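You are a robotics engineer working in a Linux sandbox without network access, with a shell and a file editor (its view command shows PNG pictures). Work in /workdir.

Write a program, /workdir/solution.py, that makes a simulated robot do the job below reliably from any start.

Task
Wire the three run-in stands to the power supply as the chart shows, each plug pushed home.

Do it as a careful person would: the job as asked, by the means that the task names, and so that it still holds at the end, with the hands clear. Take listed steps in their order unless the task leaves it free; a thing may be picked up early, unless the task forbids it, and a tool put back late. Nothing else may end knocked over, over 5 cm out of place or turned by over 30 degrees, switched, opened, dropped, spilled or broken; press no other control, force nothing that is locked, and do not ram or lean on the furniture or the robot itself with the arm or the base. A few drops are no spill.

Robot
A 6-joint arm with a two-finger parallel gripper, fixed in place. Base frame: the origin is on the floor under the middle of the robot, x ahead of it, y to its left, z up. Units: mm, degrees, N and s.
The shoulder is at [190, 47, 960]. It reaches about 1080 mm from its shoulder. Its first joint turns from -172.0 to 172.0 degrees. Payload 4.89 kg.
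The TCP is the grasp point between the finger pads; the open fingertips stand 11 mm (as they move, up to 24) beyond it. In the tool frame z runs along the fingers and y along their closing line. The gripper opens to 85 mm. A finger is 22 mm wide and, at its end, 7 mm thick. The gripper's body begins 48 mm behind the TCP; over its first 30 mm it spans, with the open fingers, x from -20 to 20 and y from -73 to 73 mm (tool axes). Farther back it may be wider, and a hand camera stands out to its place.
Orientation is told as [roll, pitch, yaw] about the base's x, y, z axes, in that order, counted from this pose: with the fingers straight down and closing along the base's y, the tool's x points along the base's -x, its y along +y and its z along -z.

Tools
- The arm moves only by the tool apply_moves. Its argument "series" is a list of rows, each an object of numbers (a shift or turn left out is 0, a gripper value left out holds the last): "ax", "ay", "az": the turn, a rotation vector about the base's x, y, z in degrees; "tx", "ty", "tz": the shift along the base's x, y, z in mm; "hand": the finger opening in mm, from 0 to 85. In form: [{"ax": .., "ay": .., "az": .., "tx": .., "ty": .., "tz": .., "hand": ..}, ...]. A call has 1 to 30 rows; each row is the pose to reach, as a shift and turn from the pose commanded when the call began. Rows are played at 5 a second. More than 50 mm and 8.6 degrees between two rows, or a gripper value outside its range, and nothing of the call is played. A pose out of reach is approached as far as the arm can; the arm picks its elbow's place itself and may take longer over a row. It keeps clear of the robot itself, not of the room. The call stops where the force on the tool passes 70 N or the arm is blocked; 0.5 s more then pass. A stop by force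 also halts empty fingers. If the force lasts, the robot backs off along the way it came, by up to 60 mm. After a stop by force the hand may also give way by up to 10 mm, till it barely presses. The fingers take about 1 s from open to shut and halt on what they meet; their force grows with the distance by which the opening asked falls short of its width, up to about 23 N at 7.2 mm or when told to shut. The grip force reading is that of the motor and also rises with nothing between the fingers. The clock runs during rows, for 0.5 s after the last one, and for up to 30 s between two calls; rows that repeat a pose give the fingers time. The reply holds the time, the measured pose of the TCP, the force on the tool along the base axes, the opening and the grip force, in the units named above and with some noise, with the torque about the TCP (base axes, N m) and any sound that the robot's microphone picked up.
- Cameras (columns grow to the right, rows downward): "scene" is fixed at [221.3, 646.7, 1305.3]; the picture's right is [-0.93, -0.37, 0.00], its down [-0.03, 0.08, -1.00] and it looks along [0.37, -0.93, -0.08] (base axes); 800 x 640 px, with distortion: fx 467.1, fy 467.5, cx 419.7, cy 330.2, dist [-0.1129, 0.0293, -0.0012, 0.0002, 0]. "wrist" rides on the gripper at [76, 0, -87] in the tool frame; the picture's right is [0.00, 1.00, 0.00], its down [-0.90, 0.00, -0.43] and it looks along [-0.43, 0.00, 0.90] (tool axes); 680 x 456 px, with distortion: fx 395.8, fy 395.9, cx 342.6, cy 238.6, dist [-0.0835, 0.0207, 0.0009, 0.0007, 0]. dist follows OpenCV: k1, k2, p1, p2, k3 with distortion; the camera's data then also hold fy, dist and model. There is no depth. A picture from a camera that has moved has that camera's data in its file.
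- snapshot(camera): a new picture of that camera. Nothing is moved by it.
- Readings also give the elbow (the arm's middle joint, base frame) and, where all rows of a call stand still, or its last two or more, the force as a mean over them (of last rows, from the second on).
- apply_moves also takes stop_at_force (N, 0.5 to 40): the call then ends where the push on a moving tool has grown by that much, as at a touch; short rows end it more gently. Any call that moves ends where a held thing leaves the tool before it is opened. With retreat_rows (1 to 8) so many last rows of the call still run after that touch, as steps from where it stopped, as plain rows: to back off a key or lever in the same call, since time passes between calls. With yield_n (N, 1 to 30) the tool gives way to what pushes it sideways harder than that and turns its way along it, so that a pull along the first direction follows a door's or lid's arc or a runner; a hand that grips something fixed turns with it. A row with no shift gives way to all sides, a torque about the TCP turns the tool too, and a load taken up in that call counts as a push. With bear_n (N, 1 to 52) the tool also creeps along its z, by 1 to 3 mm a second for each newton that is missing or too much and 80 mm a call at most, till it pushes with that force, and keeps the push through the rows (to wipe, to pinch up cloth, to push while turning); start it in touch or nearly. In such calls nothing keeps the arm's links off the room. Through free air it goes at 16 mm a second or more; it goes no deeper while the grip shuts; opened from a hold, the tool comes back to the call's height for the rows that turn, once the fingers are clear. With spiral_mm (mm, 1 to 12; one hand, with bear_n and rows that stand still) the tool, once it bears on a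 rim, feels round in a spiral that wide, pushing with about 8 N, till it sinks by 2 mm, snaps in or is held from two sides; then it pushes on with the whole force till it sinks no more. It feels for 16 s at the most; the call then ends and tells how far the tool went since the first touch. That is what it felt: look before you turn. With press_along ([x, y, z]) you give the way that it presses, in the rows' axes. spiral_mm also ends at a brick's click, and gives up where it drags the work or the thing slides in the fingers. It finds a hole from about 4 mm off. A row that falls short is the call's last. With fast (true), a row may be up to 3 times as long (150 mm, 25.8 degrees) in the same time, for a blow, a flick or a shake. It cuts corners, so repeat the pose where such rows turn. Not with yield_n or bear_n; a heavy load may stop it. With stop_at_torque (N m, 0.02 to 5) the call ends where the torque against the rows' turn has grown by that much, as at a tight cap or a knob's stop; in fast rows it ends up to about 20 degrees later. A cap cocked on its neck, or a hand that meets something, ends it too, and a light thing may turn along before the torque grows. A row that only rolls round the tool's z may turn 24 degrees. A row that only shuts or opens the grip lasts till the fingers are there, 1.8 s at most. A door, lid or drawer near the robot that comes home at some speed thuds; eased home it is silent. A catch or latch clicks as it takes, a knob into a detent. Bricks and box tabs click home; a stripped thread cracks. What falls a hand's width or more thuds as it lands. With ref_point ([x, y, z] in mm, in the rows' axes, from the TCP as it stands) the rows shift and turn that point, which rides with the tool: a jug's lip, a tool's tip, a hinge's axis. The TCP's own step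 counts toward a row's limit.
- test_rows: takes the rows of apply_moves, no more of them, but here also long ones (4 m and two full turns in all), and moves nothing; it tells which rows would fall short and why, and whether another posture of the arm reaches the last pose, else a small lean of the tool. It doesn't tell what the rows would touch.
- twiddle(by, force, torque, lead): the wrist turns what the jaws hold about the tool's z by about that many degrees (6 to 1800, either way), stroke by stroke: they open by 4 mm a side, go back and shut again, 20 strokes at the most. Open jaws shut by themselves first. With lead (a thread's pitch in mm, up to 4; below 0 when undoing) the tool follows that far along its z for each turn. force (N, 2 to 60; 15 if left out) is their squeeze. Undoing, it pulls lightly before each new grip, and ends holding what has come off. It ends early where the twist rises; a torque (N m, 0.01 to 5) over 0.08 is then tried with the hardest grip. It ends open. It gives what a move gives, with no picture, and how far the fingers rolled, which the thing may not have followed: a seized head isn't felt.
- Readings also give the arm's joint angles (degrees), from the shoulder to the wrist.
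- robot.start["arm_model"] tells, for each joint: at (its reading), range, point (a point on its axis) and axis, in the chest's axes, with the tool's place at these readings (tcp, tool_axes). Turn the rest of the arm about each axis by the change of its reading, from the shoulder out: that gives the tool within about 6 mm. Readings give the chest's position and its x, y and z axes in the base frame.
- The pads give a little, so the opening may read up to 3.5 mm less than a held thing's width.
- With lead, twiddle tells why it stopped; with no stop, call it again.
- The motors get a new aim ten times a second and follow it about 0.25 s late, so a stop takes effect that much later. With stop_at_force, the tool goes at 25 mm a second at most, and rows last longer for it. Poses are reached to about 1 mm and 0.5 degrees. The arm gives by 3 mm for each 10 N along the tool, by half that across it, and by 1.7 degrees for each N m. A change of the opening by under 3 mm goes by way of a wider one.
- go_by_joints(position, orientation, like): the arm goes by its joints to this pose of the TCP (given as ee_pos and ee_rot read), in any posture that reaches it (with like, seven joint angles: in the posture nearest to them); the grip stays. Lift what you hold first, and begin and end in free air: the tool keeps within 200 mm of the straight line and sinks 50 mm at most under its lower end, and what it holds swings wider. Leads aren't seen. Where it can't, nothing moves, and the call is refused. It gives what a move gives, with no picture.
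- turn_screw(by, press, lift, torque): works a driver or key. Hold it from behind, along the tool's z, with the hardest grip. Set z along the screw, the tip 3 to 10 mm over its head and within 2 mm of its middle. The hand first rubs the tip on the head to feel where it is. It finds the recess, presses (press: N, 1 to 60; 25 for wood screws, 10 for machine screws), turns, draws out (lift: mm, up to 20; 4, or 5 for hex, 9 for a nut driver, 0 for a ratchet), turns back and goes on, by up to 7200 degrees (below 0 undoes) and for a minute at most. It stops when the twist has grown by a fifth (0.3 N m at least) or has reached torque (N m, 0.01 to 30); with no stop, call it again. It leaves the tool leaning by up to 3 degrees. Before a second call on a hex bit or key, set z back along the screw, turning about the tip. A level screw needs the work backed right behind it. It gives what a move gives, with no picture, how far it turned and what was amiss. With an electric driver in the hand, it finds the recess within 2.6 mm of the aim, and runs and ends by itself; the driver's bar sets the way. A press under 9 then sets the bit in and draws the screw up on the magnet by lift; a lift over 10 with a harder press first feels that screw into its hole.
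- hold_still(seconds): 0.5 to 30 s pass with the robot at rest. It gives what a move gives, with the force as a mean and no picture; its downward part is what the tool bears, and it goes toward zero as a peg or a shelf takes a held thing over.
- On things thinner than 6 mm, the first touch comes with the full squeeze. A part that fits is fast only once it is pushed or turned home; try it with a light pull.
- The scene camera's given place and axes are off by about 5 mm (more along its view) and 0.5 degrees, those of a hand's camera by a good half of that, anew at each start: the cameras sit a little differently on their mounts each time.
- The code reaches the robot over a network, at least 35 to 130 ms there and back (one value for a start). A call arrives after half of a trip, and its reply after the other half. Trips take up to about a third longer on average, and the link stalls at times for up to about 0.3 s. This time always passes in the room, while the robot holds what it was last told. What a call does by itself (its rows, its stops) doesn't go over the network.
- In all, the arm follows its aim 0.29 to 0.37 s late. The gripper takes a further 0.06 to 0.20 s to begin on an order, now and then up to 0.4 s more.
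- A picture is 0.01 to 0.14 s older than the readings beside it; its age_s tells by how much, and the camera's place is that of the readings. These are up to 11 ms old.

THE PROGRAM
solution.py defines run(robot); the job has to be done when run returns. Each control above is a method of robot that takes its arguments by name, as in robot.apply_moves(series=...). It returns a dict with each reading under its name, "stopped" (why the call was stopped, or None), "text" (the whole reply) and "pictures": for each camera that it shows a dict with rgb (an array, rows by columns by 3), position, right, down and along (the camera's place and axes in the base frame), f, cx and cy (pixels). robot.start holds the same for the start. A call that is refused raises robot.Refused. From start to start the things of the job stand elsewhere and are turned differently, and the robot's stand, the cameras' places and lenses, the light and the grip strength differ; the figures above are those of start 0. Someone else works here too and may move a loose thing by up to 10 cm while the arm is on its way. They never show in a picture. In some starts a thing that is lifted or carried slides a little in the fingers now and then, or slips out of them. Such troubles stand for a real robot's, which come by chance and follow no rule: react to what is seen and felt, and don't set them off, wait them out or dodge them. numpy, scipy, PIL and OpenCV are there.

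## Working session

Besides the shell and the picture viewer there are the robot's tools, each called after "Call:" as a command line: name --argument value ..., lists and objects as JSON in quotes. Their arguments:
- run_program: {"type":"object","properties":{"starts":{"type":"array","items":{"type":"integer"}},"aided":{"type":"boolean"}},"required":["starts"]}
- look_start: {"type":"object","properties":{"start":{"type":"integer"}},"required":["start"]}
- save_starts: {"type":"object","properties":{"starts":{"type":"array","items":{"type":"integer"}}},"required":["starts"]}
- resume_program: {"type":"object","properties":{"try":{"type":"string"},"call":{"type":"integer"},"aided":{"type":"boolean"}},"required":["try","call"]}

Start 0 reads:
time: 0.0
ee_pos: [347.4, -396.8, 1120.9]
ee_rot: [0.0, 0.0, 0.0]
wrist_force: [0.2, -0.7, 0.0]
torque: [0.0, 0.02, 0.0]
gripper_width: 85.1
grip_force: 0.1
joint angles: [-70.0, -2.7, 0.0, 95.9, 93.2, 90.0, -70.0]
elbow: [59.8, 21.1, 1386.7]
chest position: [0.1, 0.1, 960.0]
chest axes: [[1.0, 0.0, 0.0], [0.0, 1.0, 0.0], [0.0, 0.0, 1.0]]
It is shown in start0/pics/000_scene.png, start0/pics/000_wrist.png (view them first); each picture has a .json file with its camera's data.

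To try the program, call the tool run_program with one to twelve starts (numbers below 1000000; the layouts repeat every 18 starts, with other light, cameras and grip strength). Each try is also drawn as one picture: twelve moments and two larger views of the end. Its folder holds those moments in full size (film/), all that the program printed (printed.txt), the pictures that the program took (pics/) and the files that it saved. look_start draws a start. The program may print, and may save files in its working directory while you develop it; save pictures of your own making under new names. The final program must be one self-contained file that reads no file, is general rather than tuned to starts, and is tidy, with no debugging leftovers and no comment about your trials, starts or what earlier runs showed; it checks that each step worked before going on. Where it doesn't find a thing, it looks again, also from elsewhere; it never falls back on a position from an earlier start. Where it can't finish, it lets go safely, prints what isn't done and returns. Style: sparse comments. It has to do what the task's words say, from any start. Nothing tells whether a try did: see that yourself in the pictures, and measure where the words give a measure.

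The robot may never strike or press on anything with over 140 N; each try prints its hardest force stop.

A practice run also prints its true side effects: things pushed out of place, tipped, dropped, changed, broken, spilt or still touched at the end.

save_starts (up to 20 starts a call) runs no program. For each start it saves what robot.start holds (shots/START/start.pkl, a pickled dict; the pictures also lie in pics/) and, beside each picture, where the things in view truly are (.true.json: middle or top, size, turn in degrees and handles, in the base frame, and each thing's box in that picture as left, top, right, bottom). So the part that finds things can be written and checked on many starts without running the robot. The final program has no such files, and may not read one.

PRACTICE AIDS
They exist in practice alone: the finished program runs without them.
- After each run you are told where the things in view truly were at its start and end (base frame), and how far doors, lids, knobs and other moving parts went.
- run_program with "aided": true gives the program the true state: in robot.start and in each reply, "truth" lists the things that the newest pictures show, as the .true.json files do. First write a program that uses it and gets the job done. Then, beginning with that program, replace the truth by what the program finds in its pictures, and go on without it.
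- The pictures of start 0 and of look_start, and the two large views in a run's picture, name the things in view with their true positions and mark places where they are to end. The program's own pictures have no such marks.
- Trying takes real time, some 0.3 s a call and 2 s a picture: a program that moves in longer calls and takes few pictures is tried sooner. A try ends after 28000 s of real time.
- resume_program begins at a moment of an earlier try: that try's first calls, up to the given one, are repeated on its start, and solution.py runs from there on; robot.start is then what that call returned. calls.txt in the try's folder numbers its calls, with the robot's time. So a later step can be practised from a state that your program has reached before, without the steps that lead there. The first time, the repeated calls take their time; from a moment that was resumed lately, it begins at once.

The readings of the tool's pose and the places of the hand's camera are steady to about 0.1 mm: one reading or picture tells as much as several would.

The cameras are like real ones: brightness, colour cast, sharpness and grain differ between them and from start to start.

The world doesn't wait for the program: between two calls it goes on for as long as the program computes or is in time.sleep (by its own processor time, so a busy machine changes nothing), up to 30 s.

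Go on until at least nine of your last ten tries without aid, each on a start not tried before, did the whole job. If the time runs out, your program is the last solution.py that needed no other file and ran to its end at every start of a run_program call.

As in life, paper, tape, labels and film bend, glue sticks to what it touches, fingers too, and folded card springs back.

```bash
cd /workdir; ls -laR . | head -50; cat start0/pics/*.json; nproc; free -g; python3 -V; pip list 2>/dev/null
```

```text
.:
total 16
drwxr-xr-x  4 agent agent 4096 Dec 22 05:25 .
drwxr-xr-x 22 root  root  4096 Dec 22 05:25 ..
drwxr-xr-x  2 agent agent 4096 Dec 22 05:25 pics
drwxr-xr-x  3 agent agent 4096 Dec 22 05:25 start0

./pics:
total 8
drwxr-xr-x 2 agent agent 4096 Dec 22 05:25 .
drwxr-xr-x 4 agent agent 4096 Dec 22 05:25 ..

./start0:
total 12
drwxr-xr-x 3 agent agent 4096 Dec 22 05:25 .
drwxr-xr-x 4 agent agent 4096 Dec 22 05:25 ..
drwxr-xr-x 2 agent agent 4096 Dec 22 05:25 pics

./start0/pics:
total 976
drwxr-xr-x 2 agent agent   4096 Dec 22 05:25 .
drwxr-xr-x 3 agent agent   4096 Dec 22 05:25 ..
-rw-r--r-- 1 agent agent    276 Jan  1  1970 000_scene.json
-rw-r--r-- 1 agent agent 600715 Jan  1  1970 000_scene.png
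-rw-r--r-- 1 agent agent    264 Jan  1  1970 000_wrist.json
-rw-r--r-- 1 agent agent 378459 Jan  1  1970 000_wrist.png
{"position": [221.3, 646.7, 1305.3], "right": [-0.9292, -0.3696, 0.0], "down": [-0.0314, 0.0789, -0.9964], "along": [0.3682, -0.9259, -0.0849], "f": 467.1, "cx": 419.7, "cy": 330.2, "fy": 467.5, "dist": [-0.1129, 0.0293, -0.0012, 0.0002, 0], "model": "radial", "age_s": 0.081}{"position": [271.2, -397.0, 1207.3], "right": [-0.0004, 1.0, 0.001], "down": [0.9028, 0.0, 0.43], "along": [0.43, 0.0011, -0.9028], "f": 395.8, "cx": 342.6, "cy": 238.6, "fy": 395.9, "dist": [-0.0835, 0.0207, 0.0009, 0.0007, 0], "model": "radial", "age_s": 0.025}2
               total        used        free      shared  buff/cache   available
Mem:               3           0           3           0           0           3
Swap:              0           0           0
Python 3.13.15
```

View /workdir/start0/pics/000_scene.png

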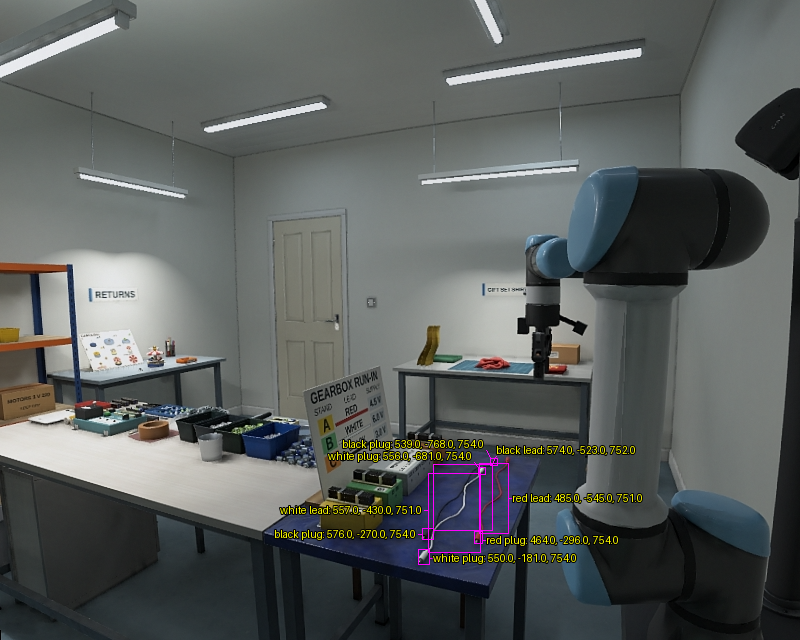

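View /workdir/start0/pics/000_wrist.png

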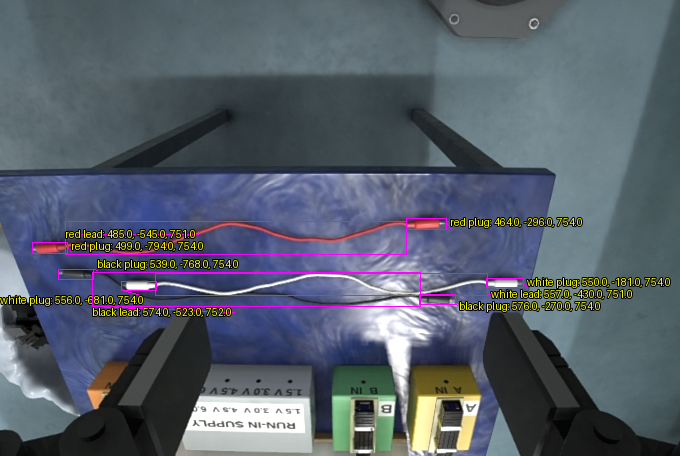

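Call:
save_starts --starts '[0,1,2,3,4,5,6,7,8,9,10,11,12,13,14,15,16,17]'

```text
shots/0: start.pkl, pics/000_scene.true.json, pics/000_wrist.true.json
shots/1: start.pkl, pics/000_scene.true.json, pics/000_wrist.true.json
shots/2: start.pkl, pics/000_scene.true.json, pics/000_wrist.true.json
shots/3: start.pkl, pics/000_scene.true.json, pics/000_wrist.true.json
shots/4: start.pkl, pics/000_scene.true.json, pics/000_wrist.true.json
shots/5: start.pkl, pics/000_scene.true.json, pics/000_wrist.true.json
shots/6: start.pkl, pics/000_scene.true.json, pics/000_wrist.true.json
shots/7: start.pkl, pics/000_scene.true.json, pics/000_wrist.true.json
shots/8: start.pkl, pics/000_scene.true.json, pics/000_wrist.true.json
shots/9: start.pkl, pics/000_scene.true.json, pics/000_wrist.true.json
shots/10: start.pkl, pics/000_scene.true.json, pics/000_wrist.true.json
shots/11: start.pkl, pics/000_scene.true.json, pics/000_wrist.true.json
shots/12: start.pkl, pics/000_scene.true.json, pics/000_wrist.true.json
shots/13: start.pkl, pics/000_scene.true.json, pics/000_wrist.true.json
shots/14: start.pkl, pics/000_scene.true.json, pics/000_wrist.true.json
shots/15: start.pkl, pics/000_scene.true.json, pics/000_wrist.true.json
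shots/16: start.pkl, pics/000_scene.true.json, pics/000_wrist.true.json
shots/17: start.pkl, pics/000_scene.true.json, pics/000_wrist.true.json
```

```bash
cd /workdir; ls -R shots | head -40; python3 -c "
import numpy, scipy, cv2, PIL; print(numpy.__version__, scipy.__version__, cv2.__version__, PIL.__version__)"; fc-list | head; python3 -c "import matplotlib; print(matplotlib.__version__)"; python3 -c "import torch"; python3 -c "import sklearn"; which gcc g++ cc
```

```text
shots:
0
1
10
11
12
13
14
15
16
17
2
3
4
5
6
7
8
9

shots/0:
pics
start.pkl

shots/0/pics:
000_scene.json
000_scene.png
000_scene.true.json
000_wrist.json
000_wrist.png
000_wrist.true.json

shots/1:
pics
start.pkl

shots/1/pics:
000_scene.json
000_scene.png
000_scene.true.json
2.3.5 1.16.1 4.12.0 12.3.0bash: fc-list: command not found
Traceback (most recent call last):
  File "<string>", line 1, in <module>
    import matplotlib; print(matplotlib.__version__)
    ^^^^^^^^^^^^^^^^^
ModuleNotFoundError: No module named 'matplotlib'
Traceback (most recent call last):
  File "<string>", line 1, in <module>
    import torch
ModuleNotFoundError: No module named 'torch'
Traceback (most recent call last):
  File "<string>", line 1, in <module>
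    import sklearn
ModuleNotFoundError: No module named 'sklearn'
which: no gcc in (/usr/local/sbin:/usr/local/bin:/usr/sbin:/usr/bin:/sbin:/bin)
which: no g++ in (/usr/local/sbin:/usr/local/bin:/usr/sbin:/usr/bin:/sbin:/bin)
which: no cc in (/usr/local/sbin:/usr/local/bin:/usr/sbin:/usr/bin:/sbin:/bin)
```

```bash
cd /workdir; cat shots/0/pics/000_scene.true.json; echo; cat shots/0/pics/000_wrist.true.json; echo; python3 -c "
import pickle
s=pickle.load(open('shots/0/start.pkl','rb'))
for k,v in s.items():
    if k=='pictures':
        for c,p in v.items(): print(c,{a:(b if a!='rgb' else b.shape) for a,b in p.items()})
    else: print(k,':',v)
for i in range(18):
    s=pickle.load(open(f'shots/{i}/start.pkl','rb'))
    print(i,s['ee_pos'],s['ee_rot'],s['pictures']['scene']['position'],s['pictures']['scene']['along'],s['pictures']['wrist']['f'],s['pictures']['wrist']['rgb'].shape, s.get('joint angles'), s.get('chest position'))
"
python3 -c "
from PIL import Image
for part in range(2):
    M=Image.new('RGB',(680*3,456*3))
    for i in range(9):
        M.paste(Image.open(f'shots/{i+9*part}/pics/000_wrist.png'),(680*(i%3),456*(i//3)))
    M.save(f'pics/mw{part}.png')
    M=Image.new('RGB',(800*3,640*3))
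    for i in range(9):
        M.paste(Image.open(f'shots/{i+9*part}/pics/000_scene.png'),(800*(i%3),640*(i//3)))
    M.save(f'pics/ms{part}.png')
"
```

```text
{"time_s": 0.0, "things": [{"name": "red lead", "centre": [485.0, -545.0, 751.0], "corners": [[465.0, -319.0, 754.0], [465.0, -319.0, 754.0], [498.0, -772.0, 754.0], [498.0, -772.0, 754.0]], "top_z": 754.0, "box": [479, 463, 508, 533]}, {"name": "red plug", "centre": [464.0, -296.0, 754.0], "size": [12.0, 12.0, 50.0], "yaw": 4.0, "tilt": 90, "foot_top_z": [748.0, 761.0], "box": [474, 531, 482, 543]}, {"name": "red plug", "centre": [499.0, -794.0, 754.0], "size": [12.0, 12.0, 50.0], "yaw": -176.0, "tilt": 90, "foot_top_z": [748.0, 761.0]}, {"name": "white lead", "centre": [557.0, -430.0, 751.0], "corners": [[551.0, -204.0, 754.0], [551.0, -204.0, 754.0], [556.0, -658.0, 754.0], [556.0, -658.0, 754.0]], "top_z": 754.0, "box": [428, 473, 480, 552]}, {"name": "white plug", "centre": [550.0, -181.0, 754.0], "size": [12.0, 12.0, 50.0], "yaw": 1.0, "tilt": 90, "foot_top_z": [748.0, 761.0], "box": [418, 549, 429, 564]}, {"name": "white plug", "centre": [556.0, -681.0, 754.0], "size": [12.0, 12.0, 50.0], "yaw": -179.0, "tilt": 90, "foot_top_z": [748.0, 761.0], "box": [478, 467, 485, 474]}, {"name": "black lead", "centre": [574.0, -523.0, 752.0], "corners": [[575.0, -293.0, 754.0], [541.0, -746.0, 754.0], [541.0, -746.0, 754.0], [575.0, -293.0, 754.0]], "top_z": 760.0, "box": [433, 464, 492, 530]}, {"name": "black plug", "centre": [576.0, -270.0, 754.0], "size": [12.0, 12.0, 50.0], "yaw": -4.0, "tilt": 90, "foot_top_z": [748.0, 760.0], "box": [422, 528, 433, 539]}, {"name": "black plug", "centre": [539.0, -768.0, 754.0], "size": [12.0, 12.0, 50.0], "yaw": 176.0, "tilt": 90, "foot_top_z": [748.0, 761.0], "box": [490, 458,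 497, 465]}]}
{"time_s": 0.0, "things": [{"name": "red lead", "centre": [485.0, -545.0, 751.0], "corners": [[465.0, -319.0, 754.0], [465.0, -319.0, 754.0], [498.0, -772.0, 754.0], [498.0, -772.0, 754.0]], "top_z": 754.0, "box": [65, 221, 406, 254]}, {"name": "red plug", "centre": [464.0, -296.0, 754.0], "size": [12.0, 12.0, 50.0], "yaw": 4.0, "tilt": 90, "foot_top_z": [748.0, 761.0], "box": [406, 218, 446, 229]}, {"name": "red plug", "centre": [499.0, -794.0, 754.0], "size": [12.0, 12.0, 50.0], "yaw": -176.0, "tilt": 90, "foot_top_z": [748.0, 761.0], "box": [32, 242, 67, 253]}, {"name": "white lead", "centre": [557.0, -430.0, 751.0], "corners": [[551.0, -204.0, 754.0], [551.0, -204.0, 754.0], [556.0, -658.0, 754.0], [556.0, -658.0, 754.0]], "top_z": 754.0, "box": [155, 273, 487, 295]}, {"name": "white plug", "centre": [550.0, -181.0, 754.0], "size": [12.0, 12.0, 50.0], "yaw": 1.0, "tilt": 90, "foot_top_z": [748.0, 761.0], "box": [486, 278, 523, 287]}, {"name": "white plug", "centre": [556.0, -681.0, 754.0], "size": [12.0, 12.0, 50.0], "yaw": -179.0, "tilt": 90, "foot_top_z": [748.0, 761.0], "box": [121, 281, 156, 290]}, {"name": "black lead", "centre": [574.0, -523.0, 752.0], "corners": [[575.0, -293.0, 754.0], [541.0, -746.0, 754.0], [541.0, -746.0, 754.0], [575.0, -293.0, 754.0]], "top_z": 760.0, "box": [92, 272, 420, 306]}, {"name": "black plug", "centre": [576.0, -270.0, 754.0], "size": [12.0, 12.0, 50.0], "yaw": -4.0, "tilt": 90, "foot_top_z": [748.0, 760.0], "box": [419, 294, 455, 304]}, {"name": "black plug", "centre": [539.0, -768.0, 754.0], "size": [12.0, 12.0, 50.0], "yaw": 176.0, "tilt": 90, "foot_top_z": [748.0, 761.0], "box": [58, 269, 93, 279]}]}
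stopped : None
text : time: 0.0
ee_pos: [347.4, -396.8, 1120.9]
ee_rot: [0.0, 0.0, 0.0]
wrist_force: [0.2, -0.7, 0.0]
torque: [0.0, 0.02, 0.0]
gripper_width: 85.1
grip_force: 0.1
joint angles: [-70.0, -2.7, 0.0, 95.9, 93.2, 90.0, -70.0]
elbow: [59.8, 21.1, 1386.7]
chest position: [0.1, 0.1, 960.0]
chest axes: [[1.0, 0.0, 0.0], [0.0, 1.0, 0.0], [0.0, 0.0, 1.0]]
time : 0.0
ee_pos : [347.4, -396.8, 1120.9]
ee_rot : [0.0, 0.0, 0.0]
wrist_force : [0.2, -0.7, 0.0]
torque : [0.0, 0.02, 0.0]
gripper_width : 85.1
grip_force : 0.1
joint angles : [-70.0, -2.7, 0.0, 95.9, 93.2, 90.0, -70.0]
elbow : [59.8, 21.1, 1386.7]
chest position : [0.1, 0.1, 960.0]
chest axes : [[1.0, 0.0, 0.0], [0.0, 1.0, 0.0], [0.0, 0.0, 1.0]]
scene {'position': array([ 221.3,  646.7, 1305.3]), 'right': array([-0.9292, -0.3696,  0.    ]), 'down': array([-0.0314,  0.0789, -0.9964]), 'along': array([ 0.3682, -0.9259, -0.0849]), 'f': 467.1, 'cx': 419.7, 'cy': 330.2, 'fy': 467.5, 'dist': array([-0.1129,  0.0293, -0.0012,  0.0002,  0.    ]), 'model': 'radial', 'age_s': 0.081, 'rgb': (640, 800, 3)}
wrist {'position': array([ 271.2, -397. , 1207.3]), 'right': array([-4.e-04,  1.e+00,  1.e-03]), 'down': array([0.9028, 0.    , 0.43  ]), 'along': array([ 0.43  ,  0.0011, -0.9028]), 'f': 395.8, 'cx': 342.6, 'cy': 238.6, 'fy': 395.9, 'dist': array([-0.0835,  0.0207,  0.0009,  0.0007,  0.    ]), 'model': 'radial', 'age_s': 0.025, 'rgb': (456, 680, 3)}
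arm_model : {'at': [-69.97, -2.72, 0.0, 95.87, 93.15, 90.01, -69.97], 'range': [[-170.0, 170.0], [-95.0, 112.0], [0.0, 0.0], [2.0, 164.0], [-66.0, 273.0], [-170.0, 170.0], [-175.0, 175.0]], 'point': [[60.0, 0.0, 0.0], [189.7, 47.3, 0.0], [189.7, 47.3, 0.0], [59.7, 21.4, 424.5], [193.7, -346.4, 403.0], [313.0, -302.9, 403.0], [347.3, -396.8, 303.0]], 'axis': [[0.0, 0.0, 1.0], [0.9395, 0.3425, 0.0], [0.0, 0.0, 0.0], [0.9395, 0.3425, 0.0], [-0.9395, -0.3425, 0.0], [-0.3425, 0.9395, -0.0001], [-0.0001, -0.0001, -1.0]], 'slides': [False, False, False, False, False, False, False], 'tcp': [347.3, -396.8, 161.0], 'tool_axes': [[-1.0, 0.0001, 0.0001], [0.0001, 1.0, -0.0001], [-0.0001, -0.0001, -1.0]]}
0 [347.4, -396.8, 1120.9] [0.0, 0.0, 0.0] [ 221.3  646.7 1305.3] [ 0.3682 -0.9259 -0.0849] 395.8 (456, 680, 3) [-70.0, -2.7, 0.0, 95.9, 93.2, 90.0, -70.0] [0.1, 0.1, 960.0]
1 [401.7, -316.8, 1057.5] [0.0, 0.0, 0.0] [ 220.7  646.5 1305.4] [ 0.214  -0.9745 -0.0681] 395.8 (456, 680, 3) [-59.5, -4.9, 0.0, 107.3, 102.4, 90.0, -59.5] [0.1, -0.2, 960.2]
2 [57.8, -530.5, 1114.4] [0.0, 0.0, 0.0] [ 221.4  497.  1304.3] [ 0.4013 -0.8443 -0.3551] 395.8 (456, 680, 3) [-104.9, 3.0, 0.0, 91.1, 94.1, 90.0, -104.9] [-0.1, -0.1, 959.9]
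3 [402.7, -460.3, 1102.4] [0.0, 0.0, 0.0] [ 224.1 -648.7 1301. ] [ 0.6478  0.2116 -0.7318] 395.8 (456, 680, 3) [-66.8, 9.1, 0.0, 86.0, 95.1, 90.0, -66.8] [0.2, -0.0, 960.1]
4 [369.5, -529.6, 1043.9] [0.0, 0.0, 0.0] [ 401.9  647.1 1304.8] [ 0.5303 -0.8142 -0.2363] 395.8 (456, 680, 3) [-72.3, 15.8, 0.0, 86.5, 102.2, 90.0, -72.3] [0.1, -0.2, 960.0]
5 [226.9, -573.5, 1070.8] [0.0, 0.0, 0.0] [ 401.6  647.  1304.5] [ 0.4298 -0.8565 -0.2859] 395.8 (456, 680, 3) [-86.7, 12.9, 0.0, 86.1, 99.0, 90.0, -86.7] [0.1, -0.0, 959.9]
6 [603.9, 96.8, 1011.3] [0.0, 0.0, 0.0] [ 400.9  648.3 1462.6] [ 0.2486 -0.4896 -0.8357] 395.8 (456, 680, 3) [-4.0, 8.8, 0.0, 100.0, 108.8, 90.0, -4.0] [0.1, 0.1, 960.0]
7 [505.9, -166.5, 1080.2] [0.0, 0.0, 0.0] [ 221.3 -648.5 1462.6] [ 0.3571  0.4461 -0.8206] 395.8 (456, 680, 3) [-36.8, -4.1, 0.0, 103.1, 99.1, 90.0, -36.8] [-0.0, -0.1, 960.0]
8 [152.1, -604.4, 1037.1] [0.0, 0.0, 0.0] [  51.5  646.9 1465. ] [ 0.4305 -0.8856 -0.1745] 395.8 (456, 680, 3) [-94.0, 15.7, 0.0, 87.6, 103.3, 90.0, -94.0] [0.2, -0.0, 959.8]
9 [555.2, -77.6, 1094.1] [0.0, 0.0, 0.0] [ 401.8  647.  1305.1] [ 0.5266 -0.8388 -0.1379] 395.8 (456, 680, 3) [-24.4, -0.8, 0.0, 98.0, 97.2, 90.0, -24.4] [0.0, 0.1, 960.1]
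10 [466.4, -227.8, 1085.4] [-0.1, 0.1, 0.0] [ 399.   647.1 1304. ] [-0.3008 -0.8433 -0.4454] 395.8 (456, 680, 3) [-45.9, -5.6, 0.0, 103.8, 98.2, 90.1, -45.9] [0.1, 0.1, 960.0]
11 [597.7, 23.2, 1108.3] [0.0, 0.0, 0.0] [ 399.1  647.3 1303.5] [-0.2424 -0.7657 -0.5958] 395.8 (456, 680, 3) [-11.9, 4.1, 0.0, 90.7, 94.9, 90.0, -12.0] [-0.1, 0.0, 959.9]
12 [329.6, -442.7, 1057.0] [0.0, 0.0, 0.0] [ 400.3  496.6 1304.5] [ 0.0715 -0.9491 -0.3068] 395.8 (456, 680, 3) [-73.6, 2.4, 0.0, 100.2, 102.6, 90.0, -73.6] [-0.1, -0.0, 959.9]
13 [344.1, -519.0, 1105.1] [0.0, 0.0, 0.0] [ 221.3  497.  1304.3] [ 0.3626 -0.8652 -0.3463] 395.8 (456, 680, 3) [-74.4, 11.6, 0.0, 82.7, 94.3, 90.0, -74.4] [-0.0, 0.1, 960.0]
14 [615.8, -50.0, 1043.9] [0.0, 0.0, 0.0] [ 221.5  647.4 1303.8] [ 0.4126 -0.7534 -0.512 ] 395.8 (456, 680, 3) [-19.0, 8.3, 0.0, 95.7, 104.0, 90.0, -19.0] [0.1, -0.1, 960.1]
15 [553.2, 89.5, 1024.5] [0.0, 0.0, 0.0] [ 221.8 -497.6 1303.8] [ 0.5157  0.697  -0.4983] 395.8 (456, 680, 3) [-5.2, 1.2, 0.0, 106.4, 107.6, 90.0, -5.2] [0.2, 0.1, 959.8]
16 [462.8, -200.5, 1027.1] [-0.1, 0.0, 0.0] [  53.9 -649.5 1459.8] [ 0.5604  0.0621 -0.8259] 395.8 (456, 680, 3) [-43.8, -6.2, 0.0, 113.0, 106.9, 90.1, -43.8] [0.0, 0.0, 960.0]
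17 [38.9, -480.0, 1043.3] [0.0, 0.0, 0.0] [ 221.1  646.8 1463.4] [ 0.2784 -0.7999 -0.5316] 395.8 (456, 680, 3) [-108.7, -2.4, 0.0, 107.1, 104.7, 90.0, -108.7] [-0.3, 0.1, 960.2]
```

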